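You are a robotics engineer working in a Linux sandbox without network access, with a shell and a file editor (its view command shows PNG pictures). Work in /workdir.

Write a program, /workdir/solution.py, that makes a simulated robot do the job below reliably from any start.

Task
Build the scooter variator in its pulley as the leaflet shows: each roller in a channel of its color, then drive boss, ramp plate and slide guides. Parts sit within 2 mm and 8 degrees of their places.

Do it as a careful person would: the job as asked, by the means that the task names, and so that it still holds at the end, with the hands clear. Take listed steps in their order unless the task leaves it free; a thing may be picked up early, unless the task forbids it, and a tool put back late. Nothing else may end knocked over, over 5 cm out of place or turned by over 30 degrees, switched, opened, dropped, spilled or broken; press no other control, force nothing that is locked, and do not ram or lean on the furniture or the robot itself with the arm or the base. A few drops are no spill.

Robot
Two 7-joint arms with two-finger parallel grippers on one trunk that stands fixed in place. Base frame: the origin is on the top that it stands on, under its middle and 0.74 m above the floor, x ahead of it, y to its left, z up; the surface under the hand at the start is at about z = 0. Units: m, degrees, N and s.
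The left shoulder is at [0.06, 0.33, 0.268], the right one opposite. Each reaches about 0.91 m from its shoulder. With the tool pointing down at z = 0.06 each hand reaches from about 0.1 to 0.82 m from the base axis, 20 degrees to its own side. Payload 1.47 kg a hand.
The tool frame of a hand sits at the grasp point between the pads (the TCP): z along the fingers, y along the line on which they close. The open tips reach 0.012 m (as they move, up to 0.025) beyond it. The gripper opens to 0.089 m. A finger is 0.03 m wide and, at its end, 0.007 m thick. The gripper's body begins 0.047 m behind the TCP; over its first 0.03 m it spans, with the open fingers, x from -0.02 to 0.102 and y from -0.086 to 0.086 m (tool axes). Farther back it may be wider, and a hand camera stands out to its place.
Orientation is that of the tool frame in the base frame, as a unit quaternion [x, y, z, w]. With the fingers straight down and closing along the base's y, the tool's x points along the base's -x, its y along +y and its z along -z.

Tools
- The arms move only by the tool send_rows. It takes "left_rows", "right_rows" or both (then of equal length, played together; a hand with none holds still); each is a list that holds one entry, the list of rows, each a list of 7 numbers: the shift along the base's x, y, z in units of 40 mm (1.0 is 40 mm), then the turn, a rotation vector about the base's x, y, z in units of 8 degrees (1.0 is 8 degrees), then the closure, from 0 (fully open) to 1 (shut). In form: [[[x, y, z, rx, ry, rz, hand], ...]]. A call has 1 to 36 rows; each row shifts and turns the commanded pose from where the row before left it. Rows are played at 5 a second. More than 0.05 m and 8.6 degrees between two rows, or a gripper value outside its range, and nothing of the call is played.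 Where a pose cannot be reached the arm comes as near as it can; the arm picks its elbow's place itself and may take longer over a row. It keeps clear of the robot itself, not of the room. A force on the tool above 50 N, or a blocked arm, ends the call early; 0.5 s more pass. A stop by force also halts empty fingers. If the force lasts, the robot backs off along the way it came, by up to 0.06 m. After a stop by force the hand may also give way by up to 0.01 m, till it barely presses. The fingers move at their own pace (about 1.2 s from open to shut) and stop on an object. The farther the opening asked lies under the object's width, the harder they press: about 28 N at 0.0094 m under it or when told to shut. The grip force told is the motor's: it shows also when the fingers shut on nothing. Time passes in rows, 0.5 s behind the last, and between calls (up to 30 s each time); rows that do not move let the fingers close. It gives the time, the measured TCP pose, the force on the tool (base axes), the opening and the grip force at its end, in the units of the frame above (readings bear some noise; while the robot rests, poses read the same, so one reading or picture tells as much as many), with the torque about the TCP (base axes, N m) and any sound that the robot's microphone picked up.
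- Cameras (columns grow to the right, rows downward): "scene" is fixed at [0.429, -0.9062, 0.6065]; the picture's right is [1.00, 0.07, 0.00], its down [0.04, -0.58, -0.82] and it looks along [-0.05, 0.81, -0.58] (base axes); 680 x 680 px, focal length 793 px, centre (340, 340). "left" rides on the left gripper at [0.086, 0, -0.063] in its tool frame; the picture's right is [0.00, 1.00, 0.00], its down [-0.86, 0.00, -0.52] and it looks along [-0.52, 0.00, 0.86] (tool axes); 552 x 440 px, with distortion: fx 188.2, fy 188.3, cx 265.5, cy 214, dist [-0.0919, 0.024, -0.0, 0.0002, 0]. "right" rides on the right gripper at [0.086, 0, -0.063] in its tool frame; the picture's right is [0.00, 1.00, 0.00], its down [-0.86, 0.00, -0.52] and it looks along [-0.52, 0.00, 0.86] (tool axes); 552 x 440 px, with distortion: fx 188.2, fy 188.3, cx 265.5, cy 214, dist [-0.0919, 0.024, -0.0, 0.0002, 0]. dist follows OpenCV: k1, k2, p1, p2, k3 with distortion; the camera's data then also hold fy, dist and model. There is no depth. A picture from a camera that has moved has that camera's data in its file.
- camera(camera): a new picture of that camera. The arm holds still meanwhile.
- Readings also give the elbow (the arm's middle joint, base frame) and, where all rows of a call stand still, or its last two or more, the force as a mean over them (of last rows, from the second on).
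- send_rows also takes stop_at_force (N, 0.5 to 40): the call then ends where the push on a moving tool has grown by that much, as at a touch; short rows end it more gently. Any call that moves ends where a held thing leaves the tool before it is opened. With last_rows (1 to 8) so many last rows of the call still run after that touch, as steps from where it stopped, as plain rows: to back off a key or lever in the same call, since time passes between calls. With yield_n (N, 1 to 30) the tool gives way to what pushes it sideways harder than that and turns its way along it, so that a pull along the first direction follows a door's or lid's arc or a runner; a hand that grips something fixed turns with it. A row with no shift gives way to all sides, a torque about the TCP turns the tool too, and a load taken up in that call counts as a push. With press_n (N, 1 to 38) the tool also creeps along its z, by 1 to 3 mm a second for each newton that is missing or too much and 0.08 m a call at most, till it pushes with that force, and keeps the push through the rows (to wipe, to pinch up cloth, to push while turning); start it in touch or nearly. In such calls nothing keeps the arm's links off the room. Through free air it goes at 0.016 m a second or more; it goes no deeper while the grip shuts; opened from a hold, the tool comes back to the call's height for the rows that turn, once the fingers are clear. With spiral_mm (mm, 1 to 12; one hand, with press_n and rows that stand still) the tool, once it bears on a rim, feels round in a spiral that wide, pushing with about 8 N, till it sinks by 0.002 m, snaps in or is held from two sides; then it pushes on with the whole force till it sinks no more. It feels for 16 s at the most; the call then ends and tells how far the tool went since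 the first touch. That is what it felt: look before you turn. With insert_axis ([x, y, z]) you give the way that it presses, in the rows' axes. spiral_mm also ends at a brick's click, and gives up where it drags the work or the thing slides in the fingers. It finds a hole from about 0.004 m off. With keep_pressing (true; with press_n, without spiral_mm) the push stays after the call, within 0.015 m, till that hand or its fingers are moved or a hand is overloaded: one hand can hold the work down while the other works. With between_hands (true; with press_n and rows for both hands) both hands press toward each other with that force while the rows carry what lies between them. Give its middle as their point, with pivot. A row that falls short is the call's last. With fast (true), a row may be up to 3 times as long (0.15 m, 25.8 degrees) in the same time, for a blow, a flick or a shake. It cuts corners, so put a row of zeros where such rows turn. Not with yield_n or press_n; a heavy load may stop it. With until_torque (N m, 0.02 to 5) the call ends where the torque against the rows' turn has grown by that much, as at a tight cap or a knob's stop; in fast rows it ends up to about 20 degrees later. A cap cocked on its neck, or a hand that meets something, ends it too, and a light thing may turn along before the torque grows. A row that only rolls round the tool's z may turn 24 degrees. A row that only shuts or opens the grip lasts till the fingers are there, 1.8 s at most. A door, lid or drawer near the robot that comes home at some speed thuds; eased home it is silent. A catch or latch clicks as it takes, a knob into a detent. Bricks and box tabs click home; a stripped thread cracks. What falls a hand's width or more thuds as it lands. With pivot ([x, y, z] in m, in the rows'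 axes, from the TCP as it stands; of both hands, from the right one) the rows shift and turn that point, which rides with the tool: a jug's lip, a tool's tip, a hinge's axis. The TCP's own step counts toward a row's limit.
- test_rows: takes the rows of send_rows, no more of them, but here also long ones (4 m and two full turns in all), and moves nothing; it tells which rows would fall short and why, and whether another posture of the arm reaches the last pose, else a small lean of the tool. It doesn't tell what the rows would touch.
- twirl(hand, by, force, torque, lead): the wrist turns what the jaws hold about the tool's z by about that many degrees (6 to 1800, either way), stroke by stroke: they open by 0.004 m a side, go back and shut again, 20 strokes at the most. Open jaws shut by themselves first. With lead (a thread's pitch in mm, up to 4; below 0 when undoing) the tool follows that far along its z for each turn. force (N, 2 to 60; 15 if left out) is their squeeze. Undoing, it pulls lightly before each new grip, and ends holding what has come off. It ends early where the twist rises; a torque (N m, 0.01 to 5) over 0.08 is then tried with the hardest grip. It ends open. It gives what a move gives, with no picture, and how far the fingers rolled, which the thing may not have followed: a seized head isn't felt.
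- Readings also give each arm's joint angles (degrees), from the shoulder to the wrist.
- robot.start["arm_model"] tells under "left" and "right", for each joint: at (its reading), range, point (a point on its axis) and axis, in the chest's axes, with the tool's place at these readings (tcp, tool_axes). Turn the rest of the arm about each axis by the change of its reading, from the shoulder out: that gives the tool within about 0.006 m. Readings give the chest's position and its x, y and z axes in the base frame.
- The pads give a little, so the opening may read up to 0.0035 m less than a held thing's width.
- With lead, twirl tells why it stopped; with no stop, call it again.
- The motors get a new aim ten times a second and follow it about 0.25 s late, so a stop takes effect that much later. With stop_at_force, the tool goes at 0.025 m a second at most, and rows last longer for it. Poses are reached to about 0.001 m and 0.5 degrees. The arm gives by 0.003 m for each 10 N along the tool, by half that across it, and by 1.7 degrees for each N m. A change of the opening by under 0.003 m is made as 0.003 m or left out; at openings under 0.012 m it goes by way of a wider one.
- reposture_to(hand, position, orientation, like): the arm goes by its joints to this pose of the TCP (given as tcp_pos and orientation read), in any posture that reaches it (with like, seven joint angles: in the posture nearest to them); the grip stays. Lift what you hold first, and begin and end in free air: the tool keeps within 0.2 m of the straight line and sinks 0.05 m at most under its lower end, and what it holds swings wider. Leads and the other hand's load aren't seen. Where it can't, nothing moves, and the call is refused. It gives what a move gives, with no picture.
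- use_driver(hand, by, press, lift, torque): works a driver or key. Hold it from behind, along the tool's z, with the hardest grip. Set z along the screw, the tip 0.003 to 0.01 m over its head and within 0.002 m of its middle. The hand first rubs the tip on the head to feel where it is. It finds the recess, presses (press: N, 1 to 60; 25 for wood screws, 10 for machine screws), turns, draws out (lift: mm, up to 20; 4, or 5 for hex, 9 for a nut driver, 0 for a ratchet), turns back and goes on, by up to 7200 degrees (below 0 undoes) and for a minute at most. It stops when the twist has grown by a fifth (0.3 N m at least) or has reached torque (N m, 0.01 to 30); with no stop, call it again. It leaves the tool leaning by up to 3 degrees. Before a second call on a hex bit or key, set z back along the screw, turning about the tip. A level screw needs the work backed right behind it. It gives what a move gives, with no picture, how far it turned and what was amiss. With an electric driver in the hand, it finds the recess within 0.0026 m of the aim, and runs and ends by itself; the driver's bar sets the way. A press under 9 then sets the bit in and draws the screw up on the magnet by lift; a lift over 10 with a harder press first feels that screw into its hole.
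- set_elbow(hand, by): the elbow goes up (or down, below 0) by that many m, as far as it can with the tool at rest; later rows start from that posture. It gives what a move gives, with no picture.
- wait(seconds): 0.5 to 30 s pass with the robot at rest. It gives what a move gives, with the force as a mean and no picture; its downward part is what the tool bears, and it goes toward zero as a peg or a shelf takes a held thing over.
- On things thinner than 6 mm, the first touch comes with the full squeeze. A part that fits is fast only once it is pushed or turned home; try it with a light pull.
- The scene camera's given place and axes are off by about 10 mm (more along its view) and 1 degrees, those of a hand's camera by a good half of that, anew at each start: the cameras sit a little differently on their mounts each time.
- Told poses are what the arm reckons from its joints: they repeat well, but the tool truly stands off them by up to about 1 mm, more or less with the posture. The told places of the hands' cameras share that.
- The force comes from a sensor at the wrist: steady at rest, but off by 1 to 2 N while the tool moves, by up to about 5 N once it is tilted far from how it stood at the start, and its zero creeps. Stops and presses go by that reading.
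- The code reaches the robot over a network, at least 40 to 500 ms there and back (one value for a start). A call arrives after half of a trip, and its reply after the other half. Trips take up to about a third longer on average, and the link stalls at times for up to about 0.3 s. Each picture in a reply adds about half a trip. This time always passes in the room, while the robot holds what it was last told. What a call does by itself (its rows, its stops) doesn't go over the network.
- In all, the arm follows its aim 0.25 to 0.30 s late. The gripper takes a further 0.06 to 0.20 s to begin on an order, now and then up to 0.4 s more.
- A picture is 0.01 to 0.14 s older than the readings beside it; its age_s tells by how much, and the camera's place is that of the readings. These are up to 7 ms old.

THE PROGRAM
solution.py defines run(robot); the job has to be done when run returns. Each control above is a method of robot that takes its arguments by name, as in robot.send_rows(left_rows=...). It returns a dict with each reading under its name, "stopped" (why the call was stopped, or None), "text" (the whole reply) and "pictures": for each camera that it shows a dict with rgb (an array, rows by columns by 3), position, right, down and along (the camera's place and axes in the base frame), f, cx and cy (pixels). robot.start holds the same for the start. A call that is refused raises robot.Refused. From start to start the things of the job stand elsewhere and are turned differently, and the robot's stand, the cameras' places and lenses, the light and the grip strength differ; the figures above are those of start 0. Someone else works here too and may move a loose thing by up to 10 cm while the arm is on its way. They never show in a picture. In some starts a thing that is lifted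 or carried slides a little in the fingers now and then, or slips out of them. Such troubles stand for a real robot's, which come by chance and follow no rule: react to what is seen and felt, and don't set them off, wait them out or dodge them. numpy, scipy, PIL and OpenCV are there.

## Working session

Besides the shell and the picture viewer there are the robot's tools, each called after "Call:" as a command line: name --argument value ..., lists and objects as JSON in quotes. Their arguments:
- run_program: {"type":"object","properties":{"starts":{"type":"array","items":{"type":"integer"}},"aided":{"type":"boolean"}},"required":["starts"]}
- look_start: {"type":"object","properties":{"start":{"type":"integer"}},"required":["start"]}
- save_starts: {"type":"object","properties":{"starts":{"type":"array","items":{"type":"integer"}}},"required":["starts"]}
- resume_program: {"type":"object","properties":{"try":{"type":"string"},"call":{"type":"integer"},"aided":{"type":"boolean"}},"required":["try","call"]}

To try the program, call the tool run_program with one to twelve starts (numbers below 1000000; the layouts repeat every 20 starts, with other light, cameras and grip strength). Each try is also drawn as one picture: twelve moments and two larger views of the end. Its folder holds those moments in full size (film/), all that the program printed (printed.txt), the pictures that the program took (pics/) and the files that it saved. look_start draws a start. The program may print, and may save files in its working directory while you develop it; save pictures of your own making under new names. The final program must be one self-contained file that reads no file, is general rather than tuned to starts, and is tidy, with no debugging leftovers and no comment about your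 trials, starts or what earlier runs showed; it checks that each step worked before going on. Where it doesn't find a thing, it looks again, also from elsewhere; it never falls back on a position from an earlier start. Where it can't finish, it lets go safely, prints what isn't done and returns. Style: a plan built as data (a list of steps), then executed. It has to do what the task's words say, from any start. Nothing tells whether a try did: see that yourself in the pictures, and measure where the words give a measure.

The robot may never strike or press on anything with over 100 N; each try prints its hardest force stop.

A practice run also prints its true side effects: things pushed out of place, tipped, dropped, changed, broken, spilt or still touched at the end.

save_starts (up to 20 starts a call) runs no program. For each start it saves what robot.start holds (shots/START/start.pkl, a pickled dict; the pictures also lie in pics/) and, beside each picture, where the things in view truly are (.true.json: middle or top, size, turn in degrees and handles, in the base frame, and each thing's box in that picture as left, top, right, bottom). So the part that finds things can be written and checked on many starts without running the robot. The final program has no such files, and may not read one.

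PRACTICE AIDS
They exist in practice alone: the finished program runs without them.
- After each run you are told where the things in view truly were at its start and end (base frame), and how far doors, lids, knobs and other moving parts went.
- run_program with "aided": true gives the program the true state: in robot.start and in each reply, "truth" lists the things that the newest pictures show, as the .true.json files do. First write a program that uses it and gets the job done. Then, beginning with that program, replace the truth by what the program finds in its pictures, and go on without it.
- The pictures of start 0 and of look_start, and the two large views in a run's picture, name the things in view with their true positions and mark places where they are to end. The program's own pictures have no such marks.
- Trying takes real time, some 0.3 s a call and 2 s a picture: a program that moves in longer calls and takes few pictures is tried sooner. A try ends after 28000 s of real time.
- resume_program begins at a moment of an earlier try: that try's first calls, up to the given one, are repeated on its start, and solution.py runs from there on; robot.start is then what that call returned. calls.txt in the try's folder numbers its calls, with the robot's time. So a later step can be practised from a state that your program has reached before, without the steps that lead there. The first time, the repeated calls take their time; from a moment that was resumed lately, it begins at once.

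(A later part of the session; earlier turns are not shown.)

```bash
cd /workdir; cat src/10_base.py src/20_view.py src/22_shapes.py
```

```text
"""Builds the scooter variator: rollers, drive boss, ramp plate, slide guides.

The hand cameras find every part by fitting its shape to the pictures; the pulley's colour
marks calibrate them. Lengths are in metres, angles in degrees, all in the base frame.
"""
import itertools
from collections import Counter
from contextlib import suppress
from copy import copy
from dataclasses import dataclass, field, replace
from functools import cached_property

import cv2
import numpy as np
from scipy.ndimage import map_coordinates
from scipy.optimize import least_squares
from scipy.spatial.transform import Rotation

MM = 0.001
UP = np.array([0.0, 0.0, 1.0])
HANDS = ("left", "right")


class Failed(Exception):
    """A step could not be carried out."""


class NoWay(Failed):
    """A hand cannot get where it should."""


class Dropped(Failed):
    """A part has left the fingers."""


# ---------------------------------------------------------------- geometry

def turn(axis, degrees):
    """Rotation matrix (or a stack of them) about the axis 'x', 'y' or 'z'."""
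    angle = np.radians(np.asarray(degrees, float))
    k = "xyz".index(axis)
    i, j = (k + 1) % 3, (k + 2) % 3
    matrix = np.zeros(angle.shape + (3, 3))
    matrix[..., k, k] = 1
    matrix[..., i, i] = matrix[..., j, j] = np.cos(angle)
    matrix[..., j, i] = np.sin(angle)
    matrix[..., i, j] = -np.sin(angle)
    return matrix


def wrap(degrees, period=360):
    return (degrees + period / 2) % period - period / 2


def bearing(vector):
    vector = np.asarray(vector)
    return np.degrees(np.arctan2(vector[..., 1], vector[..., 0]))


def norm(vector):
    return np.linalg.norm(vector, axis=-1)


def polar(radius, degrees, z=0.0):
    radius, angle, z = np.broadcast_arrays(radius, np.radians(degrees), z)
    return np.stack([radius * np.cos(angle), radius * np.sin(angle), z], -1)


def ring(radius, z, count):
    return polar(radius, np.arange(count) * 360 / count, z)


def lattice(*axes):
    """All combinations of the values on the axes, one to a row."""
    return np.stack(np.meshgrid(*axes, indexing="ij"), -1).reshape(-1, len(axes)).astype(float)


def span(half, step):
    return np.arange(-half, half + step / 2, step)


def placed(points, spots):
    """The points, set down at each spot (x, y, yaw)."""
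    spots = np.asarray(spots, float)
    return points @ np.swapaxes(turn("z", spots[..., 2]), -1, -2) + (spots * [1, 1, 0])[..., None, :]


# ---------------------------------------------------------------- pictures

MAT_COLOUR = np.array([0.80, 1.0, 0.83], np.float32)


def ramp(value, zero, one):
    return np.clip((value - zero) / (one - zero), 0, 1)


def finger_reach(opening):
    """How far the finger tips stand out beyond the TCP."""
    return 0.0255 - 0.0135 * (opening / 0.089) ** 3


class View:
    """A hand camera's picture. mount is the camera's shift and turn from its told place."""

    def __init__(self, picture, mount, tool=None, opening=None):
        self.picture, self.tool, self.opening = picture, tool, opening
        self.size = np.array(picture["rgb"].shape[1::-1])
        self.focal = np.array([picture["f"], picture.get("fy", picture["f"])])
        self.centre = np.array([picture["cx"], picture["cy"]])
        self.lens = np.array(picture.get("dist", np.zeros(5)), float)
        self.set_mount(mount)

    def set_mount(self, mount):
        told = np.column_stack([self.picture[name] for name in ("right", "down", "along")])
        told = Rotation.from_matrix(told)
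        self.position = self.picture["position"] + told.apply(mount[:3])
        self.axes = (told * Rotation.from_rotvec(mount[3:], degrees=True)).as_matrix()

    def project(self, points):
        local = (points - self.position) @ self.axes
        depth = np.maximum(local[..., 2], 1e-3)
        x, y = local[..., 0] / depth, local[..., 1] / depth
        k1, k2, p1, p2, k3 = self.lens
        r2 = np.minimum(x * x + y * y, 9.0)
        scale = 1 + r2 * (k1 + r2 * (k2 + r2 * k3))
        bent = np.stack([x * scale + 2 * p1 * x * y + p2 * (r2 + 2 * x * x),
                         y * scale + 2 * p2 * x * y + p1 * (r2 + 2 * y * y)], -1)
        return bent * self.focal + self.centre

    def rays(self, pixels):
        pixels = np.asarray(pixels, float)
        flat = ((pixels - self.centre) / self.focal).reshape(-1, 1, 2)
        flat = cv2.undistortPointsIter(flat, np.eye(3), self.lens, None, None, (3, 20, 1e-8))
        rays = np.column_stack([flat[:, 0], np.ones(len(flat))]) @ self.axes.T
        return (rays / norm(rays)[:, None]).reshape(pixels.shape[:-1] + (3,))

    def at_height(self, pixels, z):
        rays = self.rays(pixels)
        return self.position + rays * (z - self.position[2]) / np.minimum(rays[..., 2:], -1e-3)

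    def sample(self, image, points):
        """The image's values where the points show; nan outside the picture."""
        pixels = np.rint(self.project(points))
        inside = ((pixels >= 0) & (pixels < self.size)).all(-1)
        pixels = np.clip(pixels, 0, self.size - 1).astype(int)
        return np.where(inside, image[pixels[..., 1], pixels[..., 0]], np.nan)

    def shows(self, material, points):
        """How much the points look like the material; nan where they are not seen."""
        return self.sample(np.where(self.clear, self.looks[material], np.nan), points)

    def without(self, points):
        """The same view, but blind to all that shows within the outline of these points."""
        view, clear = copy(self), np.uint8(self.clear)
        ahead = points[(points - self.position) @ self.axes[:, 2] > 0.02]
        if len(ahead):
            cv2.fillConvexPoly(clear, cv2.convexHull(np.int32(self.project(ahead))), 0)
        view.clear = clear > 0
        return view

    @cached_property
    def clear(self):
        """Where the hand's own fingers and body do not show."""
        clear = np.ones(self.size[::-1], np.uint8)
        clear[int(0.75 * self.size[1]):] = 0
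        if self.tool is not None:
            pad, tip = self.opening / 2, finger_reach(self.opening)
            for side in (-1, 1):
                finger = [(x, side * y, z) for x in (-0.0165, 0.0165) for y, z in (
                    (pad - 0.0008, tip + 0.001), (pad + 0.009, tip + 0.001), (pad + 0.016, tip - 0.035),
                    (pad - 0.0008, -0.05), (pad + 0.05, -0.05))]
                cv2.fillConvexPoly(clear, cv2.convexHull(np.int32(self.project(carry(self.tool, finger)))), 0)
        return clear > 0

    @cached_property
    def colours(self):
        """The picture, balanced on the green mat, whose brightness becomes 1."""
        rgb = self.picture["rgb"].astype(np.float32)
        red, green, blue = np.moveaxis(cv2.blur(rgb, (5, 5)), -1, 0)
        greenish = (green > 1.1 * red) & (green > blue) & (green < 1.6 * np.minimum(red, blue))
        if greenish.mean() < 0.01:
            return rgb / max(float(np.median(rgb)), 1.0)
        return rgb * (MAT_COLOUR / np.median(rgb[greenish], axis=0).clip(1))

    @cached_property
    def tints(self):
        """How green or brown it is and, weakly, how bright: an image that shadows change little."""
        red, green, blue = np.moveaxis(np.log(cv2.GaussianBlur(self.colours, (0, 0), 0.5) + 0.15), -1, 0)
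        return np.dstack([np.maximum(2 * (2 * green - red - blue), 1.2 * (red - blue)), 0.2 * (red + green + blue)])

    @cached_property
    def looks(self):
        """For each material, how much each pixel looks like it (0 to 1)."""
        red, green, blue = np.moveaxis(cv2.GaussianBlur(self.colours, (0, 0), 0.8) + 0.02, -1, 0)
        r, b = red / green, blue / green
        neutral = ramp(np.minimum(r, b), 0.80, 0.88) * ramp(np.maximum(r, b), 0.88, 0.95) \
            * ramp(np.maximum(r, b), 1.25, 1.15)
        mat = ramp(np.maximum(r, b), 0.97, 0.90) * ramp(np.minimum(r, b), 0.60, 0.68) * ramp(green, 0.25, 0.35)
        wood = ramp(r, 0.9, 0.97) * ramp(r, 2.0, 1.8) * ramp(b, 0.45, 0.52) * ramp(b, 0.85, 0.79) * ramp(red, 0.35, 0.5)
        colourless = (1 - mat - wood) * ramp(red - blue, 0.15 + 0.3 * green, 0.1 + 0.22 * green)
        return {
            "mat": mat,
            "ground": mat + wood,
            "gold": ramp(b, 0.62, 0.48) * ramp(r, 1.55, 1.42) * ramp(r, 0.9, 1.05),
            "steel": colourless,
            "paper": neutral * ramp(green, 0.55, 0.8),
            "grey": neutral * ramp(green, 0.35, 0.55),
            "dark": colourless * ramp(np.maximum(red, green), 0.8, 0.6),
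            "red": ramp(r, 1.7, 2.3) * ramp(red, 0.3, 0.45) * ramp(b, 0.55, 0.7),
            "yellow": ramp(b, 0.42, 0.28) * ramp(r, 1.55, 1.42) * ramp(r, 0.9, 1.05),
        }


def match(views, pattern, spots):
    """How well a pattern of (points, material, weight) fits the views at each spot."""
    total = np.zeros(len(spots))
    for points, material, weight in pattern:
        points = placed(points, spots)
        values = np.array([view.sample(view.looks[material], points) for view in views])
        seen = np.isfinite(values).sum((0, 2))
        total += weight * np.nansum(values, (0, 2)) / np.maximum(seen, values.shape[2])
    return total


def best_match(views, pattern, spots):
    scores = np.concatenate([match(views, pattern, spots[i:i + 4000]) for i in range(0, len(spots), 4000)])
    return spots[scores.argmax()], scores.max()


# ---------------------------------------------------------------- the parts' shapes

NOTCH_END, NOTCH_HALF_WIDTH = 40.0, 5.35     # in mm, like all figures of the shapes


@dataclass
class Solid:
    """A band between two loops of points, with a shade label for each face."""
    lower: np.ndarray
    upper: np.ndarray
    sides: list
    ends: tuple
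    hollow: bool = False    # a gap with a shade of its own, which hides nothing


def tube(radius, z0, z1, sides, ends, count=24):
    return Solid(ring(radius, z0, count) * MM, ring(radius, z1, count) * MM,
                 [sides[i * len(sides) // count] for i in range(count)], ends)


def slotted(back, half_width, half_slot, z):
    half = [(back, half_width), (7.5, half_width), (7.5, half_slot), (-0.8, half_slot)]
    return np.array([(x, -y, z) for x, y in half] + [(x, y, z) for x, y in half[::-1]]) * MM


def plate_outline(z):
    """The plate's rim, dipping at the six ramps, with a notch at 0, 120 and 240 degrees."""
    notch = [(r, side * NOTCH_HALF_WIDTH, z) for r, side in ((52.75, -1), (NOTCH_END, -1), (NOTCH_END, 1), (52.75, 1))]
    angles = np.array([12, 17, 30, 43, 48, 60, 72, 77, 90, 103, 108])
    dips = 6.5 * (abs(wrap(angles - 30, 60)) < 15)
    third = np.vstack([notch, polar(53, angles, z - dips)])
    return np.vstack([third @ turn("z", angle).T for angle in (0, 120, 240)]) * MM


SLOT = np.array([(-0.8, -2.3, 0), (7.5, -2.3, 0), (7.5, 2.3, 0), (-0.8, 2.3, 0)]) * MM
GUIDE_SIDES = [1, 2, 5, 6, 7, 2, 3, 4]
SHAPES = {
    "roller": [tube(10, -7.5, 7.5, [1], (2, 2)),
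               *(tube(7, z, z + 0.01, [3], (3, 3), 16) for z in (-7.51, 7.5)),
               *(tube(2.5, z, z + 0.01, [4], (4, 4), 8) for z in (-7.52, 7.51))],
    "boss": [tube(13, 0, 32.5, [1, 2, 3, 4, 5, 6], (7, 7)), tube(16, 32.5, 34, [7], (7, 8)),
             tube(10, 34, 48.5, [9, 10, 11, 12, 13, 14], (7, 7)), tube(9.3, 48.5, 50, [15], (7, 16)),
             tube(5.8, 50, 50.01, [17], (17, 17))],
    "plate": [Solid(plate_outline(6.5), plate_outline(9), [1] * 45, (1, 1)),
              tube(16, 9, 19, [1], (1, 1)), tube(11, 19, 19.01, [2], (2, 2))],
    "guide": [Solid(slotted(-4.7, 4.4, 3.1, 0), slotted(-5.5, 5.1, 2.2, 5), GUIDE_SIDES, (8, 8)),
              Solid(slotted(-7.5, 8.5, 2.2, 5), slotted(-7.5, 8.5, 2.2, 15), GUIDE_SIDES, (8, 9)),
              Solid(SLOT, SLOT + 0.015 * UP, [10] * 4, (10, 10), hollow=True)],
}


def frame(axes=np.eye(3), origin=(0, 0, 0)):
    matrix = np.eye(4)
    matrix[:3, :3], matrix[:3, 3] = axes, origin
    return matrix


def carry(matrix, points):
    return np.asarray(points) @ matrix[:3, :3].T + matrix[:3, 3]


def corners(shape):
    return np.vstack([loop for solid in shape for loop in (solid.lower, solid.upper)])


class Window:
    """The part of a view round a shape, to be compared with drawings of that shape."""
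    FINE = 5

    def __init__(self, view, image, shape, where, margin):
        self.view, self.shape = view, shape
        pixels = view.project(carry(where, corners(shape)))
        self.low = np.clip(pixels.min(0) - margin, 0, view.size - 2).astype(int)
        high = np.clip(pixels.max(0) + margin + 1, self.low + 2, view.size).astype(int)
        self.size = high - self.low
        crop = np.s_[self.low[1]:high[1], self.low[0]:high[0]]
        self.image = np.atleast_3d(image[crop]).astype(np.float32)
        outline = np.zeros(self.size[::-1], np.uint8)
        cv2.fillConvexPoly(outline, cv2.convexHull(np.int32(pixels - self.low)), 1)
        near = cv2.distanceTransform(1 - outline, cv2.DIST_L2, 3) <= margin
        self.used = near & view.clear[crop]

    def labels(self, where):
        canvas = np.zeros(self.size[::-1] * self.FINE, np.uint8)
        eye = carry(np.linalg.inv(where), self.view.position)
        for solid in sorted(self.shape, key=lambda s: (not s.hollow, -abs(eye[2] - (s.lower + s.upper)[:, 2].mean() / 2))):
            pixels = self.view.project(carry(where, [solid.lower, solid.upper]))
            lower, upper = np.rint(((pixels - self.low + 0.5) * self.FINE - 0.5) * 16).astype(np.int32)
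            after = np.roll(np.arange(len(lower)), -1)
            middles = (solid.lower + solid.lower[after]) / 2
            normals = np.cross(solid.lower[after] - solid.lower, solid.upper - solid.lower)
            facing = ((eye - middles) * normals).sum(1) > 0
            for i in np.argsort(-norm(middles - eye)):
                if facing[i]:
                    quad = np.array([lower[i], lower[after[i]], upper[after[i]], upper[i]])
                    cv2.fillConvexPoly(canvas, quad, solid.sides[i], shift=4)
            if eye[2] < solid.lower[:, 2].min():
                cv2.fillPoly(canvas, [lower], solid.ends[0], shift=4)
            if eye[2] > solid.upper[:, 2].max():
                cv2.fillPoly(canvas, [upper], solid.ends[1], shift=4)
        return canvas

    def blurred(self, image, sigma):
        return cv2.GaussianBlur(image, (0, 0), sigma).reshape(*self.used.shape, -1)[self.used]

    def drawing(self, labels, shades, sigma):
        shrunk = cv2.resize(shades[labels], tuple(self.size), interpolation=cv2.INTER_AREA)
        return self.blurred(shrunk, np.hypot(sigma, 0.5))

    def compare(self, where, sigma):
        """The shade of each face that fits best, and what then remains of the picture."""
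        labels = self.labels(where)
        present = np.flatnonzero(np.bincount(labels.ravel()))
        cover = np.hstack([self.drawing(labels, np.float32(np.arange(20) == k), sigma) for k in present])
        seen = self.blurred(self.image, sigma)
        shades = np.zeros((20, seen.shape[1]), np.float32)
        shades[:] = mean = seen.mean(0) if len(seen) else 0
        shades[present] += np.linalg.solve(cover.T @ cover + 0.05 * np.eye(len(present)), cover.T @ (seen - mean))
        return shades, seen - cover @ shades[present], seen - mean


@dataclass
class Fit:
    where: np.ndarray
    misfit: float       # the share of the picture's contrast that the shape leaves unexplained
    shades: np.ndarray


def nudged(where, twist, pivot):
    axes = Rotation.from_rotvec(twist[3:], degrees=True).as_matrix()
    return frame(axes, pivot - axes @ pivot + twist[:3]) @ where


def shift(direction, leeway=0.01):
    """A freedom for fit_shape: (trial step, likely size in steps)."""
    return np.r_[np.asarray(direction) * 0.3 * MM, 0, 0, 0], leeway / (0.3 * MM)


def spin(axis, leeway=30.0):
    return np.r_[0, 0, 0, np.asarray(axis) * 0.8], leeway / 0.8


ON_TOP = (shift([1, 0, 0]), shift([0, 1, 0]), spin(UP))


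def fit_shape(views, paint, shape, where, freedoms=ON_TOP, blurs=(2.5, 1.3, 0.6)):
    """Moves the shape, within its freedoms, till its drawing matches paint(view) in all views."""
    steps = np.array([step for step, _ in freedoms])
    stiffness = np.array([leeway for _, leeway in freedoms]) ** -2.0
    start, pivot = where, carry(where, corners(shape)).mean(0)
    moved = np.zeros(len(steps))
    images = [paint(view) for view in views]
    for sigma in blurs:
        windows = [Window(v, image, shape, where, 3 + 3 * sigma) for v, image in zip(views, images)]
        for _ in range(6):
            normal, pull = np.diag(stiffness), -stiffness * moved
            compared = [window.compare(where, sigma) for window in windows]
            for window, (shades, rest, _) in zip(windows, compared):
                if not len(rest):
                    continue
                ends = [[window.drawing(window.labels(nudged(start, (moved + way * unit) @ steps, pivot)), shades, sigma)
                         for way in (1, -1)] for unit in np.eye(len(steps))]
                slopes = np.array([(plus - minus).ravel() / 2 for plus, minus in ends])
                noise = (rest ** 2).mean() + 1e-6
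                weights = 1 / (noise + rest.ravel() ** 2 / 6) / (8 + 12 * sigma ** 2)
                normal = normal + (slopes * weights) @ slopes.T
                pull = pull + (slopes * weights) @ rest.ravel()
            change = np.linalg.solve(normal, pull)
            moved = moved + change / max(1, abs(change).max() / (5 * sigma))
            where = nudged(start, moved @ steps, pivot)
            if abs(change).max() < 0.15 * sigma:
                break
    misfit = sum((rest ** 2).sum() for _, rest, _ in compared) + 1e-6
    return Fit(where, misfit / (sum((all_ ** 2).sum() for _, _, all_ in compared) + 1e-6), compared[-1][0])
```

```bash
cd /workdir; cat src/30_room.py src/32_parts.py src/50_checks.py
```

```text
# ---------------------------------------------------------------- the room

LEAFLET_HALF_WIDTH, LEAFLET_HALF_DEPTH, LEAFLET_HEIGHT, LEAFLET_LEAN = 0.21, 0.0965, 0.265, 0.60


def leaflet_face(across, heights):
    across, z = lattice(across, heights).T
    return np.column_stack([across, z * LEAFLET_LEAN - LEAFLET_HALF_DEPTH, z])


def find_leaflet(views):
    """The leaflet's spot (x, y, yaw) and how well it fits."""
    def pattern(gap):
        across, heights = span(0.2, 0.04), np.linspace(0.03, 0.23, 4)
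        inner, outer = LEAFLET_HALF_WIDTH - gap, LEAFLET_HALF_WIDTH + gap
        front = leaflet_face(across, [0]) - [0, gap, 0]
        return [(leaflet_face(across, [gap]), "paper", 1), (front, "mat", 1),
                (leaflet_face([-inner, inner], heights), "paper", 1),
                (leaflet_face([-outer, outer], heights), "paper", -1),
                (leaflet_face(across[::2], [LEAFLET_HEIGHT - gap]), "paper", 0.5),
                (leaflet_face(across[::2], [LEAFLET_HEIGHT + gap]), "paper", -0.5)]

    spots = lattice(np.arange(0.3, 0.85, 0.025), span(0.6, 0.025), np.arange(-180, 1, 7.5))
    spot, score = best_match(views, pattern(0.02), spots)
    for gap, step in ((0.012, 0.008), (0.007, 0.003)):
        near = lattice(span(4 * step, step), span(4 * step, step), span(800 * step, 200 * step))
        spot, score = best_match(views, pattern(gap), spot + near)
    return spot, score


def mat_points(view):
    """Points on the outline of the bare mat, as far as the view shows it clearly."""
    mat = cv2.morphologyEx((view.looks["mat"] > 0.5).astype(np.uint8), cv2.MORPH_OPEN, np.ones((9, 9)))
    count, labels, stats, _ = cv2.connectedComponentsWithStats(mat)
    if count < 2:
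        return np.zeros((0, 2))
    rows, columns = np.nonzero((labels == 1 + stats[1:, cv2.CC_STAT_AREA].argmax())[::3, ::3])
    points = view.at_height(np.column_stack([columns, rows]) * 3, 0.0)
    return points[norm(points - view.position) < 2.6 * view.position[2], :2]


SHOULDERS = {"left": np.array([0.06, 0.33, 0.268]), "right": np.array([0.06, -0.33, 0.268])}
ROBOT_POSTS = np.array([(0.0, 0.0, 0.05, 0.12), *((*shoulder[:2], *size) for shoulder in SHOULDERS.values()
                                                  for size in ((0.062, 0.33), (0.072, 0.015)))])
CLUTTER_DEPTH, CLUTTER_HEIGHT, LEAFLET_MARGIN = 0.17, 0.21, 0.015


def post_gap(points, posts):
    """How far each point is from the nearest of these upright cylinders (x, y, radius, top)."""
    beside = norm(points[..., None, :2] - posts[:, :2]) - posts[:, 2]
    return np.maximum(beside, points[..., 2:] - posts[:, 3]).min(-1)


class Room:
    """What the hands keep clear of. Behind the leaflet, all beyond the mat seen so far is wall."""

    def __init__(self, leaflet):
        self.from_leaflet = frame(turn("z", leaflet[2]), [*leaflet[:2], 0])
        self.backward = polar(1, leaflet[2] + 90 + span(9, 3))
        feet = carry(self.from_leaflet, lattice([-LEAFLET_HALF_WIDTH, LEAFLET_HALF_WIDTH], [LEAFLET_HALF_DEPTH], [0]))
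        self.depths = (feet @ self.backward.T).max(0)

    def note_mat(self, view):
        self.depths = np.maximum(self.depths, (mat_points(view) @ self.backward[:, :2].T).max(0, initial=-1))

    def wall_gap(self, points):
        return (self.depths - points @ self.backward.T).min(-1)

    def leaflet_gap(self, points):
        across, back, z = np.moveaxis(carry(np.linalg.inv(self.from_leaflet), points), -1, 0)
        face = (z * LEAFLET_LEAN - LEAFLET_HALF_DEPTH - back) / np.hypot(1, LEAFLET_LEAN)
        gaps = np.stack([abs(across) - LEAFLET_HALF_WIDTH, face, z - LEAFLET_HEIGHT], -1)
        return np.where(gaps.max(-1) > 0, norm(gaps.clip(0)), gaps.max(-1))

    def gap(self, points, posts=(), leaflet_margin=LEAFLET_MARGIN):
        """The room to spare round each point."""
        wall, z = self.wall_gap(points), points[..., 2]
        return np.minimum.reduce([z, wall - 0.03, np.maximum(wall - CLUTTER_DEPTH, z - CLUTTER_HEIGHT),
                                  self.leaflet_gap(points) - leaflet_margin,
                                  post_gap(points, np.array([*ROBOT_POSTS, *posts]))])

    def holds(self, view, point):
        """Whether what shows at this point lies on the mat, rather than being the leaflet or the robot."""
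        sight = np.linspace(view.position, view.at_height(view.project(point), 0.01), 40)
        return min(self.leaflet_gap(sight).min(), post_gap(sight, ROBOT_POSTS).min(), self.wall_gap(point) - 0.1) > 0


# ---------------------------------------------------------------- finding the parts

@dataclass(frozen=True)
class Kind:
    name: str
    shape: str
    material: str
    size: tuple         # least and greatest square root of the area that it covers in a picture
    middle: float       # the height at which it shows where it waits
    radius: float
    top: float

    @property
    def solids(self):
        return SHAPES[self.shape]

    def paint(self, view):
        """The image in which it stands out best."""
        if self is YELLOW:
            return (view.looks["yellow"] + view.looks["gold"]) / 2
        return view.tints if self.shape in ("boss", "guide") else view.looks[self.material]


RED = Kind("red roller", "roller", "red", (0.009, 0.029), 0.020, 0.0115, 0.030)
YELLOW = Kind("yellow roller", "roller", "yellow", (0.011, 0.028), 0.020, 0.0115, 0.030)
BOSS = Kind("drive boss", "boss", "steel", (0.018, 0.048), 0.033, 0.016, 0.050)
PLATE = Kind("ramp plate", "plate", "gold", (0.045, 0.115), 0.009, 0.053, 0.019)
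GUIDE = Kind("slide guide", "guide", "dark", (0.0085, 0.031), 0.007, 0.011, 0.015)
KINDS = (PLATE, BOSS, RED, YELLOW, GUIDE)
DOUBTFUL = 1.5

LYING, REST_Z, REST_BARS_Z = turn("x", -90), 0.010, 0.014
# How each shape can come to rest, the usual way first: (axes, headings that look different).
ATTITUDES = {
    "roller": [(LYING, range(0, 180, 20)), (np.eye(3), [0]), (turn("x", -45), range(0, 360, 20))],
    "boss": [(np.eye(3), [0]), (turn("x", -84.7), range(0, 360, 20)), (turn("x", 180), [0])],
    "plate": [(np.eye(3), range(0, 120, 10)),
              *((turn("x", 30) @ turn("z", yaw), range(0, 360, 30)) for yaw in (0, 40, 80))],
    "guide": [*((turn("x", angle), range(0, 360, 20)) for angle in (0, 180, 90, -90, 49, -49)),
              *((turn("y", angle), range(0, 360, 20)) for angle in (90, -90, -60))],
}


@dataclass(eq=False)
class Part:
    kind: Kind
    position: np.ndarray
    doubt: float                # grows with the camera's distance and with an odd look
    where: np.ndarray = None    # its frame, once it has been examined
    astray: bool = False        # it lies on the pulley, out of its seat
    clutter: list = field(default_factory=list)
    refused: list = field(default_factory=list)     # the (hand, direct) ways that have failed on it
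    tried: list = field(default_factory=list)       # and the headings from which they did

    @property
    def post(self):
        return (*self.position[:2], self.kind.radius, self.kind.top)


def filled(mask):
    """The mask, with each of its patches filled out to a convex one."""
    outlines = cv2.findContours(mask, cv2.RETR_EXTERNAL, cv2.CHAIN_APPROX_SIMPLE)[0]
    result = mask.copy()
    for outline in outlines:
        cv2.fillConvexPoly(result, cv2.convexHull(outline), 1)
    return result


def blobs(view, kind):
    """The patches in a view that have the colour and size of this kind of part.

    But for the rollers, a patch is doubtful unless it stands alone on the mat or on their rest."""
    looks, square = view.looks, np.ones((3, 3))
    things = cv2.morphologyEx(np.uint8((looks["ground"] < 0.5) | ~view.clear), cv2.MORPH_CLOSE, square)
    _, thing_at, thing_stats, _ = cv2.connectedComponentsWithStats(things)
    mask, red = (cv2.morphologyEx(np.uint8((looks[name] > least) & view.clear), cv2.MORPH_CLOSE, square)
                 for name, least in ((kind.material, 0.5), ("red", 0.2)))
    if kind.shape == "roller":      # a red roller's brass core belongs to it
        mask = filled(red) if kind is RED else filled(mask) & ~filled(red)
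    _, labels, stats, middles = cv2.connectedComponentsWithStats(mask)
    for k in np.flatnonzero(stats[1:, cv2.CC_STAT_AREA] >= 12) + 1:
        left, top, width, height, area = stats[k]
        ray, right, down = view.rays(middles[k] + [[0, 0], [1, 0], [0, 1]])
        position = view.at_height(middles[k], kind.middle)
        distance = norm(position - view.position)
        size = distance * np.sqrt(area * norm(np.cross(right - ray, down - ray)))
        if ray[2] > -0.4 or not kind.size[0] < size < kind.size[1]:
            continue
        patch = labels == k
        straggling = area < 2.5 * np.linalg.eigvalsh(np.cov(np.nonzero(patch))).max()
        if straggling or (kind is BOSS and looks["grey"][patch].mean() < 0.1):
            continue
        around = position * [1, 1, 0] + ring(kind.radius + 0.016, 0.0, 16)
        own, ground = (np.nan_to_num(view.sample(looks[name], around)).mean()
                       for name in ("gold" if kind is YELLOW else kind.material, "ground"))
        whole = min(left, top, view.size[0] - left - width) > 0
        alone = whole and area > 0.6 * thing_stats[thing_at[patch].max(), cv2.CC_STAT_AREA]
        if kind.shape == "roller" and own < 0.35:
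            yield Part(kind, position, distance + 0.3 * (not whole))
        elif own < 0.4 and ground > 0.4:
            yield Part(kind, position, distance + (1 - ground) + DOUBTFUL * (not alone))


def gone(view, part):
    """Whether the view shows that the part is no longer where it was."""
    offset = part.position - view.position
    if norm(offset) > part.doubt + 0.3:
        return False
    if part.kind.shape == "roller" and norm(offset[:2]) < 0.7 * abs(offset[2]):
        return (view.shows(part.kind.material, part.position + np.vstack([ring(r, 0, 8) for r in (0.005, 0.009)])) < 0.3).all()
    return (view.shows("ground", part.position + ring(0.55 * part.kind.radius, 0, 6)) > 0.8).all()


def crossing(views, points):
    """The point nearest to the lines of sight through these points, and how far they miss it."""
    ways = [(point - view.position) / norm(point - view.position) for view, point in zip(views, points)]
    across = [np.eye(3) - np.outer(way, way) for way in ways]
    point = np.linalg.solve(sum(across), sum(a @ view.position for a, view in zip(across, views)))
    return point, max(norm(a @ (point - view.position)) for a, view in zip(across, views))


def misfit_of(views, kind, where):
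    compared = [Window(view, kind.paint(view), kind.solids, where, 7).compare(where, 1.3) for view in views]
    rest, whole = (sum((result[k] ** 2 + 1e-4).sum() + 1e-9 for result in compared) for k in (1, 2))
    return rest / whole


def refit(views, kind, where, tilting=False):
    freedoms = [shift([1, 0, 0]), shift([0, 1, 0]), shift(UP, 0.003)]
    turns = [np.eye(3)[k] for k in range(3)] if tilting else [UP]
    if kind.shape in ("roller", "boss"):
        turns = list(where[:3, :2].T) if tilting else turns[:int(abs(where[2, 2]) < 0.99)]
    return fit_shape(views, kind.paint, kind.solids, where, freedoms + [spin(axis) for axis in turns])


def hover(kind, where):
    """How far the part would be above the mat or the rollers' rest, whichever is nearer."""
    lowest = carry(where, corners(kind.solids))[:, 2].min()
    return min(lowest, lowest - REST_Z, key=abs)


def rested(kind, where):
    """The frame, moved down or up onto what it lies on, if that is near."""
    gap = hover(kind, where)
    return frame(origin=-gap * UP) @ where if gap < 0.004 else where


def identify(views, kind, centre):
    """The frame in which the part's shape fits the views best; the first looks down on it."""
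    points, pixel = corners(kind.solids), views[0].project(centre)
    guesses = []
    for rank, (axes, headings) in enumerate(ATTITUDES[kind.shape]):
        turned = points @ axes.T
        middle, lowest = (turned.min(0) + turned.max(0)) / 2, turned[:, 2].min()
        resting = middle[2] - lowest
        for z, heading in lattice([resting] + [centre[2]] * int(centre[2] > resting + 0.004), headings):
            where = frame(turn("z", heading), views[0].at_height(pixel, z)) @ frame(axes, -middle)
            guesses.append((misfit_of(views, kind, where), rank, where))
    guesses.sort(key=lambda guess: guess[0])
    usual, unusual = ([guess for guess in guesses if bool(guess[1]) == odd] for odd in (False, True))
    fits = [(refit(views, kind, where), rank) for _, rank, where in usual[:3] + unusual[:8]]
    print("    hypotheses", [(rank, round(float(fit.misfit), 3)) for fit, rank in fits])  # dbg
    print("    hovers", [round(float(hover(kind, fit.where)) * 1000, 1) for fit, rank in fits])  # dbg

    def unlikely(fit, rank):
        return fit.misfit * (1.15 if rank else 1) * min(1 + ((hover(kind, fit.where) + MM) / 0.004) ** 2, 2)

    level = min(fits, key=lambda pair: unlikely(*pair))[0]
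    tilted = refit(views, kind, level.where, tilting=True)
    tilt = np.degrees(np.arccos(np.clip(tilted.where[2, :3] @ level.where[2, :3], -1, 1)))
    print("    tilted", round(tilt, 1), round(float(tilted.misfit), 3))  # dbg
    sunk = carry(tilted.where, points)[:, 2].min() < -0.002
    return tilted if tilt > 7 and not sunk and tilted.misfit < 0.8 * level.misfit - 0.02 else level


def clutter_round(views, kind, where):
    """Low posts for whatever lies or stands right next to a part."""
    points = carry(where, corners(kind.solids))
    cells = lattice(span(0.04, 0.004), span(0.04, 0.004), [0.008]) + points.mean(0) * [1, 1, 0]
    outline = cv2.convexHull(np.float32(views[0].project(points)))
    beside = [cv2.pointPolygonTest(outline, tuple(pixel), True) < -4 for pixel in views[0].project(cells)]
    taken = np.all([view.sample(view.looks["mat"], cells) < 0.3 for view in views], 0)
    return [(x, y, 0.002, 0.012) for x, y, _ in cells[taken & beside]]


# ---------------------------------------------------------------- checking the work
# seat is a frame on the pulley's axis, at the mat's height, with x towards the part's place.

PLATE_TOP, GUIDE_TOP = 0.054, 0.0637
SEATED_RADIUS = {"roller": 0.030, "guide": GUIDE_RADIUS}
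# For a part on the pulley: the height at which it shows, its least width, and how far out it is looked for.
LUMPS = {"roller": (0.041, 0.0135, 0.062), "plate": (0.056, 0.033, 0.16), "guide": (0.060, 0.0125, 0.056)}


def share(view, material, points):
    """How much of these points, as far as they are seen, shows the material."""
    values = view.shows(material, points)
    return np.nansum(values) / max(np.isfinite(values).sum(), 1)


def covered(view, spot):
    return share(view, "gold", carry(pulley_frame(spot), ring(0.036, PLATE_TOP, 36))) > 0.6


def roller_sits(view, seat, kind):
    """Whether a roller lies at the foot of this channel, and between its walls."""
    angle, across = lattice(np.radians([-48, -25, 0, 25]), [-0.005, 0, 0.005]).T
    top = carry(seat, np.column_stack([0.030 + 0.01 * np.sin(angle), across, 0.036 + 0.01 * np.cos(angle)]))
    walls = carry(seat, lattice([0.026, 0.030, 0.034], [-0.0105, 0.0105], [0.040]))
    shares = [share(view, kind.material, points) for points in (top[:3], top[3:], walls)]
    if not (shares[0] < 0.2 or (shares[0] > 0.8 and shares[1] > 0.7 and shares[2] < 0.15)): print("    roller?", np.round(shares, 2))  # dbg
    return shares[0] > 0.3 and shares[1] > 0.58 and shares[2] < 0.3


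def boss_sits(view, seat):
    """Whether the boss's bright end, with its dark hole, shows over the bore."""
    hole, end = (np.median(view.sample(view.colours[..., 1], carry(seat, ring(radius, 0.066, 16))))
                 for radius in (0.003, 0.0078))
    if 0.7 < end / (2 * hole + 0.35) < 1.5: print("    boss?", hole, end)  # dbg
    return end > 2 * hole + 0.35


def plate_sits(view, spot):
    """Whether the plate's three notches lie round the fins."""
    plate, agreeing = fit_plate(view, pulley_frame(spot) @ frame(SEATS["plate"].turns[0], SEATS["plate"].origin))
    offsets = np.array(list(notch_offsets(spot, plate).values()))
    print("    plate sits", agreeing, (offsets * 1000).round(2).tolist())  # dbg
    return agreeing >= 35 and abs(offsets).max() < 0.002


def notch_taken(view, seat):
    """Whether something hides the plate on both sides of this notch."""
    return share(view, "gold", carry(seat, lattice(GUIDE_RADIUS + span(0.004, 0.002), [-0.007, 0.007], [PLATE_TOP]))) < 0.4


def guide_misses(view, seat):
    """How far a guide's top edges show from their places, where the plate is behind them."""
    rows = [((GUIDE_RADIUS + x, side * 0.0085, GUIDE_TOP), (0, -side, 0), (1, 0, 0))
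            for side in (-1, 1) for x in (-0.005, -0.0035, -0.002)]
    edges = Edges.repeated(rows, [0])
    eye = carry(np.linalg.inv(seat), view.position)
    shows, pixels, _ = edges.find(view, seat, 5)
    found = carry(np.linalg.inv(seat), view.at_height(pixels, seat[2, 3] + GUIDE_TOP))
    misses = np.where(shows, ((found - edges.points) * edges.outward).sum(1), 0.01)
    return np.median(misses[((eye - edges.points) * edges.outward).sum(1) > 0].reshape(-1, 3), axis=1)


def lumps(view, kind, spot):
    """The parts of this kind that show on the pulley, in their seats or not."""
    z, width, radius = LUMPS[kind.shape]
    mask, cell = view.looks[kind.material] * view.clear, MM if kind is PLATE else MM / 2
    ticks = span(radius, cell)
    cells = carry(pulley_frame(spot), lattice(ticks, ticks, [z])).reshape(len(ticks), -1, 3)
    plan = np.uint8((view.sample(mask, cells) > 0.5) & (norm(cells[..., :2] - spot[:2]) < radius))
    plan = cv2.morphologyEx(plan, cv2.MORPH_CLOSE, np.ones((9, 9) if kind is GUIDE else (1, 1)))
    cv2.drawContours(plan, cv2.findContours(plan, cv2.RETR_EXTERNAL, cv2.CHAIN_APPROX_NONE)[0], -1, 1, -1)
    disc = cv2.getStructuringElement(cv2.MORPH_ELLIPSE, (int(width / cell) | 1,) * 2)
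    count, labels = cv2.connectedComponents(cv2.morphologyEx(plan, cv2.MORPH_OPEN, disc))
    for k in range(1, count):
        centre, nearest = cells[labels == k].mean(0), norm(cells[labels == k][:, :2] - spot[:2]).min()
        if nearest < 0.05 if kind is PLATE else 0.018 < norm(centre[:2] - spot[:2]) < radius - 0.005:
            yield Part(kind, centre, 0.0, astray=True)
```

```bash
cd /workdir; cat src/40_hand.py src/45_grips.py
```

```text
# ---------------------------------------------------------------- moving a hand
# A pose is (x, y, z, yaw, lean): the TCP, the heading in which the camera looks, and the
# tool's turn from upright about the line on which the fingers close.

DOWN = np.diag([-1.0, 1.0, -1.0])
FULL_OPENING, FINGER_HALF_WIDTH, CARRY_Z, CLEAR_Z = 0.089, 0.015, 0.071, 0.12
UPPER_ARM, FOREARM, WRIST_OFFSET, FLANGE = 0.298, 0.351, 0.076, 0.247
HAND_BALLS = np.array([
    (0, 0, -0.07, 0.028), (0, 0.035, -0.07, 0.028), (0, -0.035, -0.07, 0.028),
    (0, 0.02, -0.105, 0.04), (0, -0.02, -0.105, 0.04), (0, 0, -0.15, 0.046), (0, 0, -0.2, 0.048),
    (0, 0, -0.25, 0.052), (0.088, 0, -0.068, 0.024), (0.06, 0, -0.09, 0.014),
    (-0.042, 0.015, -0.09, 0.027), (-0.042, -0.015, -0.09, 0.027)])


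def tool_axes(poses):
    return turn("z", poses[..., 3]) @ DOWN @ turn("y", poses[..., 4])


def tool_frame(pose):
    return frame(tool_axes(pose), pose[:3])


def pose_of(tool):
    yaw = bearing(tool[:3, 1]) - 90
    return np.r_[tool[:3, 3], wrap(yaw), np.degrees(np.arctan2(-tool[:3, 2] @ polar(1, yaw), -tool[2, 2]))]


def raised(pose, by):
    return pose + [0, 0, by, 0, 0]


def alike(pose, other):
    return (abs(wrap(pose - other)) < [0.015, 0.015, 0.015, 45, 10]).all()


def hand_balls(opening):
    """Balls (x, y, z, radius) in the tool frame that together cover the hand."""
    pad, tip = opening / 2, finger_reach(opening)
    finger = [(x, pad + radius, tip - back, radius)
              for radius, back, count in ((0.0005, 0.0005, 2), (0.0035, 0.0035, 6), (0.0045, 0.011, 5),
                                          (0.007, 0.019, 3), (0.008, 0.032, 2))
              for x in np.linspace(-1, 1, count) * (FINGER_HALF_WIDTH - radius)] + [(0, pad + 0.018, tip - 0.055, 0.017)]
    return np.vstack([HAND_BALLS, finger, np.multiply(finger, [1, -1, 1, 1])])


def ball_centres(poses, balls):
    return poses[..., None, :3] + balls[:, :3] @ np.swapaxes(tool_axes(poses), -1, -2)


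def in_steps(poses, step, degrees):
    """The way through the poses, from the first on, in steps no longer than these."""
    result = []
    for start, end in zip(poses, poses[1:]):
        change = np.r_[end[:3] - start[:3], wrap(end[3:] - start[3:])]
        count = int(np.ceil(max(norm(change[:3]) / step, norm(change[3:]) / degrees, 1)))
        result.append(start + change * np.arange(1, count + 1)[:, None] / count)
    return np.vstack(result)


def arc(centre, start, end, past_back, least, most=np.inf):
    """Points from start to end that wind round the centre, within these radii between the ends."""
    offsets = np.array([start, end]) - centre
    first, sweep = bearing(offsets[0]), bearing(offsets[1]) - bearing(offsets[0])
    sweep -= past_back * np.copysign(360, sweep)
    share = np.linspace(0, 1, max(5, int(abs(sweep) / 25) + 2))
    radii = norm(offsets[0]) * (1 - share) + norm(offsets[1]) * share
    radii[1:-1] = radii[1:-1].clip(least, most)
    return centre + polar(radii, first + sweep * share)[:, :2]


class Hand:
    def __init__(self, robot, side):
        self.robot, self.side, self.shoulder = robot, side, SHOULDERS[side]
        self.mount, self.calibrated = np.zeros(6), False
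        self.setbacks = 0       # how often it has failed to take over the work
        self.closure = 0.0
        self.load = None        # the Load between the fingers
        self.read(robot.start)

    def read(self, reply):
        orientation = Rotation.from_quat(reply[f"{self.side}_orientation"])
        self.tool = frame(orientation.as_matrix(), reply[f"{self.side}_tcp_pos"])
        self.pose = pose_of(self.tool)
        self.opening, self.joints = reply[f"{self.side}_gripper_width"], reply[f"{self.side}_joint angles"]
        self.force = np.array(reply[f"{self.side}_wrist_force"])  # dbg
        if self.load and (self.opening < 0.006 or "left the tool" in (reply["stopped"] or "")):
            name, self.load = self.load.kind.name, None
            raise Dropped(f"the {name} slipped out of the fingers")

    def view_in(self, reply):
        return View(reply["pictures"][self.side], self.mount, self.tool, self.opening)

    def look(self):
        return self.view_in(self.robot.camera(camera=self.side))

    def rows(self, poses):
        axes = Rotation.from_matrix(np.concatenate([[self.tool[:3, :3]], tool_axes(poses)]))
        shifts = np.diff(np.vstack([self.pose[:3], poses[:, :3]]), axis=0) / 0.04
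        turns = (axes[1:] * axes[:-1].inv()).as_rotvec(degrees=True) / 8
        return np.column_stack([shifts, turns, np.full(len(poses), self.closure)]).tolist()

    def send(self, rows, **options):
        """Plays the rows; returns why the robot stopped early, if it did."""
        for first in range(0, len(rows), 36):
            reply = self.robot.send_rows(**{f"{self.side}_rows": [rows[first:first + 36]]}, **options)
            self.read(reply)
            if reply["stopped"]:
                return reply["stopped"]

    def still(self, count):
        return [[0.0] * 6 + [self.closure]] * count

    def move(self, *poses, step=0.035, rest=1, **options):
        step = step if self.load is None else min(step, 0.02)
        return self.send(self.rows(in_steps([self.pose, *poses], step, 8)) + self.still(rest), **options)

    def follow(self, way):
        """Goes along a way through free air, in legs if the hand is empty; returns whether it arrived."""
        poses = in_steps([self.pose, *way], 0.035, 8)
        for leg in [way] if self.load else np.array_split(poses, np.ceil(len(poses) / 10)):
            if self.move(*leg):
                return False
            if abs(self.joints[2]) > 15 and not self.load and self.lowest(self.pose) > CARRY_Z + 0.012:
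                self.raise_elbow()
        return norm(self.pose[:3] - way[-1, :3]) < 0.008

    def raise_elbow(self):
        """Brings the elbow, which strays aside as the arm moves, back over the line to the wrist."""
        posture = np.multiply(self.joints, [1, 1, 0, 1, 0, 1, 1]) + self.joints[2] * np.eye(7)[0]
        orientation = Rotation.from_matrix(self.tool[:3, :3]).as_quat()
        with suppress(self.robot.Refused):
            self.read(self.robot.reposture_to(hand=self.side, position=self.pose[:3].tolist(),
                                              orientation=orientation.tolist(), like=posture.tolist()))

    def feel_to(self, pose, force):
        """Moves slowly to the pose; returns whether a touch stopped it."""
        return bool(self.move(pose, step=0.003, rest=0, stop_at_force=force))

    def home_in(self, pose):
        """Comes down on the pose in stages, each making up for what the last one missed."""
        for height in (0.006, 0.003, 0.0):
            self.move(raised(pose, height), step=0.015, rest=2)

    def set_opening(self, opening):
        self.closure = float(np.clip(1 - opening / FULL_OPENING, 0, 1))
        self.send(self.still(1))

    def reaches(self, poses):
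        rows = self.rows(np.array(poses))
        return "every row is in reach" in self.robot.test_rows(**{f"{self.side}_rows": [rows]})["text"].lower()

    def roll(self, poses):
        """The wrist's last joint, roughly: 0 has the camera on the side away from the shoulder."""
        return wrap(poses[..., 3] - bearing(poses[..., :3] - self.shoulder) - 180)

    def winding(self):
        """The present roll; near half a turn, only the joint tells which way round it goes."""
        joint = self.joints[6] * np.sign(self.shoulder[1])
        return joint + wrap(self.roll(self.pose) - joint)

    def wrist(self, poses):
        """With the elbow up: the wrist's place from the shoulder, and the shoulder's from the tool's axis."""
        along = tool_axes(poses)[..., 2]
        inward = self.shoulder - (poses[..., :3] - FLANGE * along)
        aside = inward - (inward * along).sum(-1, keepdims=True) * along
        return WRIST_OFFSET * aside / norm(aside)[..., None] - inward, aside

    def elbow(self, poses):
        wrist, _ = self.wrist(poses)
        stretch = norm(wrist)
        opening = np.arccos(np.clip((UPPER_ARM ** 2 + stretch ** 2 - FOREARM ** 2) / (2 * UPPER_ARM * stretch), -1, 1))
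        rise = np.arcsin(wrist[..., 2] / stretch) + opening
        return self.shoulder + polar(UPPER_ARM * np.cos(rise), bearing(wrist), UPPER_ARM * np.sin(rise))

    def slack(self, poses):
        """How far the poses are from the arm's limits: below 0 is out of reach, 1 is easy."""
        wrist, aside = self.wrist(poses)
        roll = np.degrees(np.arccos(np.clip(-(tool_axes(poses)[..., 0] * aside).sum(-1) / norm(aside), -1, 1)))
        return np.minimum.reduce([(norm(wrist) - 0.135) / 0.04, (0.642 - norm(wrist)) / 0.04, (156 - roll) / 40,
                                  (norm(aside) - 0.12) / 0.04, np.ones_like(roll)])

    def balls(self):
        balls = hand_balls(FULL_OPENING * (1 - self.closure) if self.load is None else self.opening)
        return balls if self.load is None else np.vstack([balls, self.load.balls()])

    def lowest(self, pose):
        balls = self.balls()
        return (ball_centres(pose, balls)[:, 2] - balls[:, 3]).min()

    def aloft(self, pose, z=CARRY_Z):
        """The pose, raised till all of the hand and its load is above z."""
        return raised(pose, max(0.0, z - self.lowest(pose)))

    def ways(self, start, goal, gate=None):
        """Ways that lead up, across and down to the goal: round the shoulder, or straight.

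        With a gate (centre, radius), the first ones stay outside that circle for as long as they can."""
        for height in (CARRY_Z, 0.15, 0.29):
            ends = np.array([self.aloft(start, height), self.aloft(goal, height)])
            wide, close, tight = (arc(self.shoulder[:2], *ends[:, :2], False, *radii)
                                  for radii in ((0.23, np.inf), (0.23, 0.28), (0.17, 0.17)))
            tracks = [wide, np.linspace(*ends[:, :2], 5), close] + [tight] * (height > 0.2)
            if gate and height == CARRY_Z:
                centre, radius = gate
                entry = centre + polar(radius, bearing(goal[:2] - centre))[:2]
                rounds = [arc(centre, start[:2], entry, past_back, radius) for past_back in (False, True)]
                tracks = [np.vstack([track, goal[:2]]) for track in sorted(rounds, key=len)] + tracks
            ends[:, 3] = self.roll(ends)
            for track in tracks:
                lengths = np.r_[0, np.cumsum(norm(np.diff(track, axis=0)) + 1e-6)]
                way = ends[0] + (ends[1] - ends[0]) * lengths[:, None] / lengths[-1]
                way[:, :2] = track
                way[:, 3] += bearing(way[:, :3] - self.shoulder) + 180
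                yield np.vstack([way, goal])


# ---------------------------------------------------------------- holding a part

@dataclass(frozen=True)
class Pinch:
    """A place where the pads can hold a part, in the part's frame."""
    width: float
    face: np.ndarray            # points midway between the two faces that the pads press on
    depth: float                # how far the finger tips go beyond the middle of these
    line: tuple = None          # along which the fingers close; None is any line across the part's z
    collar: tuple = ()          # (radius, z) of rings that stand out beside the pads
    headings: tuple = tuple(range(0, 360, 30))      # from which it is taken if it stands and has no line
    cost: float = 0.0
    give: float = 0.0015        # by how much the opening may read less than the width


def on_axis(low, high):
    return lattice([0], [0], np.linspace(low, high, 6)) * MM


# The first pinch of each shape is the one with which it is seated; those askew get it out of a tight spot.
ASKEW = (-68, -45, -22, 22, 45, 68)
PINCHES = {
    "roller": [Pinch(0.015, ring(0.0085, 0, 24), 0.0, (0, 0, 1)),
               Pinch(0.020, on_axis(-6, 6), 0.003),
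               Pinch(0.018, on_axis(-6, 6) - [0, 0.0075, 0], 0.003, cost=4),
               *(Pinch(0.024, on_axis(-4, 4), 0.003, turn("y", askew) @ UP, cost=2) for askew in ASKEW)],
    "boss": [Pinch(0.020, on_axis(38, 47), 0.0065, collar=((0.016, 0.034),)),
             Pinch(0.026, on_axis(4, 24), 0.004, collar=((0.016, 0.034),)),
             Pinch(0.032, on_axis(32.5, 34), 0.006)],
    "plate": [Pinch(0.032, on_axis(12, 17), 0.004, collar=((0.021, 0.009), (0.028, 0.009)),
                    headings=tuple(lattice([0, 120, 240], [0, -25, 25]).sum(1)), give=0.0035)],
    "guide": [Pinch(0.017, lattice([-5, 0, 5], [0], [7, 10, 13]) * MM, 0.0035, (0, 1, 0)),
              Pinch(0.015, lattice([0], [-6, 0, 6], [7, 10, 13]) * MM, 0.0035, (1, 0, 0)),
              Pinch(0.015, lattice([-3, 1, 5], [-3.5, 3.5], [7.5]) * MM, 0.002, (0, 0, 1)),
              *(Pinch(0.022, on_axis(6, 12), 0.003, polar(1, askew), cost=2) for askew in ASKEW)],
}
LEANS = (-22, -12, 0, 12, 24, 36, 50)


@dataclass
class Load:
    kind: Kind
    where: np.ndarray   # the part's frame in the tool frame

    @property
    def points(self):
        return carry(self.where, corners(self.kind.solids))

    def balls(self):
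        return np.column_stack([self.points[::3], np.full(len(self.points[::3]), 0.001)])

    def pose_for(self, where):
        return pose_of(where @ np.linalg.inv(self.where))


@dataclass
class Grasp:
    pose: np.ndarray
    pinch: Pinch
    opening: float

    def took(self, opening, squarely):
        """Whether fingers that stopped at this opening hold the part."""
        least, most = (-self.pinch.give, 0.0007) if squarely else (-0.011, 0.011)
        return opening > 0.007 and least < opening - self.pinch.width < most


def load_of(kind, tool, where):
    """What a tool holds that has closed on a part. The pads centre it and square it up."""
    held = np.linalg.inv(tool) @ where
    if kind.shape == "roller" and abs(held[1, 2]) > 0.9:
        held[:3, :3], held[1, 3] = DOWN @ LYING, 0.0
    elif where[2, 2] > 0.998 and abs(tool[2, 2]) > 0.999 and kind.shape != "roller":
        yaw = bearing(where[:3, 0]) - pose_of(tool)[3]
        held[:3, :3], held[1, 3] = DOWN @ turn("z", 90 * round(yaw / 90) if kind is GUIDE else yaw), 0.0
    return Load(kind, held)


def tilt_of(kind, rise):
    """How far a part is from the attitude in which it is seated, from the rise of its own z."""
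    angle = np.degrees(np.arccos(np.clip(rise, -1, 1)))
    return abs(angle - 90) if kind.shape == "roller" else angle


def pinch_poses(kind, pinch, where, direct, astray):
    """The poses that put the pads on a pinch, and how well each holds it.

    The direct ones hold the part so that it can go straight into the pulley."""
    if pinch.line is None:
        upright = abs(where[2, 2]) > 0.96
        yaws = bearing(where[:3, 0 if upright else 2]) + np.array(pinch.headings if upright else (0, 180))
    else:
        line = where[:3, :3] @ pinch.line
        yaws = bearing(line) + np.array([90, -90] if abs(line[2]) < 0.45 else [])
    if not direct:
        choices = LEANS, span(0.01, 0.005), np.arange(-0.009, 0.003, 0.001) if astray else span(0.005, 0.0025)
    elif kind.shape == "roller":
        choices = LEANS[:-1], span(0.008, 0.004), [0, -0.002, -0.004]
    else:
        choices = [0], [0], [0]
    yaw, lean, aside, deeper = lattice(yaws, *choices).T
    reach, poses = finger_reach(pinch.width), np.column_stack([np.zeros((len(yaw), 3)), yaw, lean])
    axes = tool_axes(poses)
    offsets = np.column_stack([aside, 0 * aside, pinch.depth + deeper - reach])
    poses[:, :3] = carry(where, pinch.face.mean(0)) + np.einsum("nij,nj->ni", axes, offsets)

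    def in_tool(points):
        return np.moveaxis((carry(where, points) - poses[:, None, :3]) @ axes, -1, 0)

    x, _, z = in_tool(pinch.face)
    cover = ((abs(x) < FINGER_HALF_WIDTH - 0.0015) & (z < reach - 0.0018)).mean(1)
    for radius, height in pinch.collar:
        x, y, z = in_tool(ring(radius, height, 36))
        cover[((abs(x) < FINGER_HALF_WIDTH + 0.001) & (z < reach + 0.001) & (abs(y) > pinch.width / 2)).any(1)] = 0
    return poses[cover > 0.15], (2 * np.sqrt(cover) - 40 * abs(aside) - pinch.cost)[cover > 0.15]


# ---------------------------------------------------------------- the seats

@dataclass(frozen=True)
class Seat:
    origin: tuple       # where the part's frame comes, for a seat at angle 0 in the pulley's frame
    turns: tuple        # its axes there, all alike by its symmetry
    entry: float        # the height above that from which it can touch the pulley
    force: float        # with which it is felt into place
    leeway: float       # how far above its place it may be let go


SEATS = {
    "roller": Seat((0.038, 0, 0.045), tuple(turn("z", flip) @ turn("y", lean) @ LYING
                                            for flip in (0, 180) for lean in (0, 12, -12)), 0.008, 4, 0.0015),
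    "boss": Seat((0, 0, 0.016), tuple(turn("z", range(0, 360, 30))), 0.033, 12, 0.018),
    "plate": Seat((0, 0, 0.0455), tuple(turn("z", FINS)), 0.017, 6, 0.0025),
    "guide": Seat((GUIDE_RADIUS, 0, 0.0487), (np.eye(3),), 0.014, 5, 0.0025),
}
```

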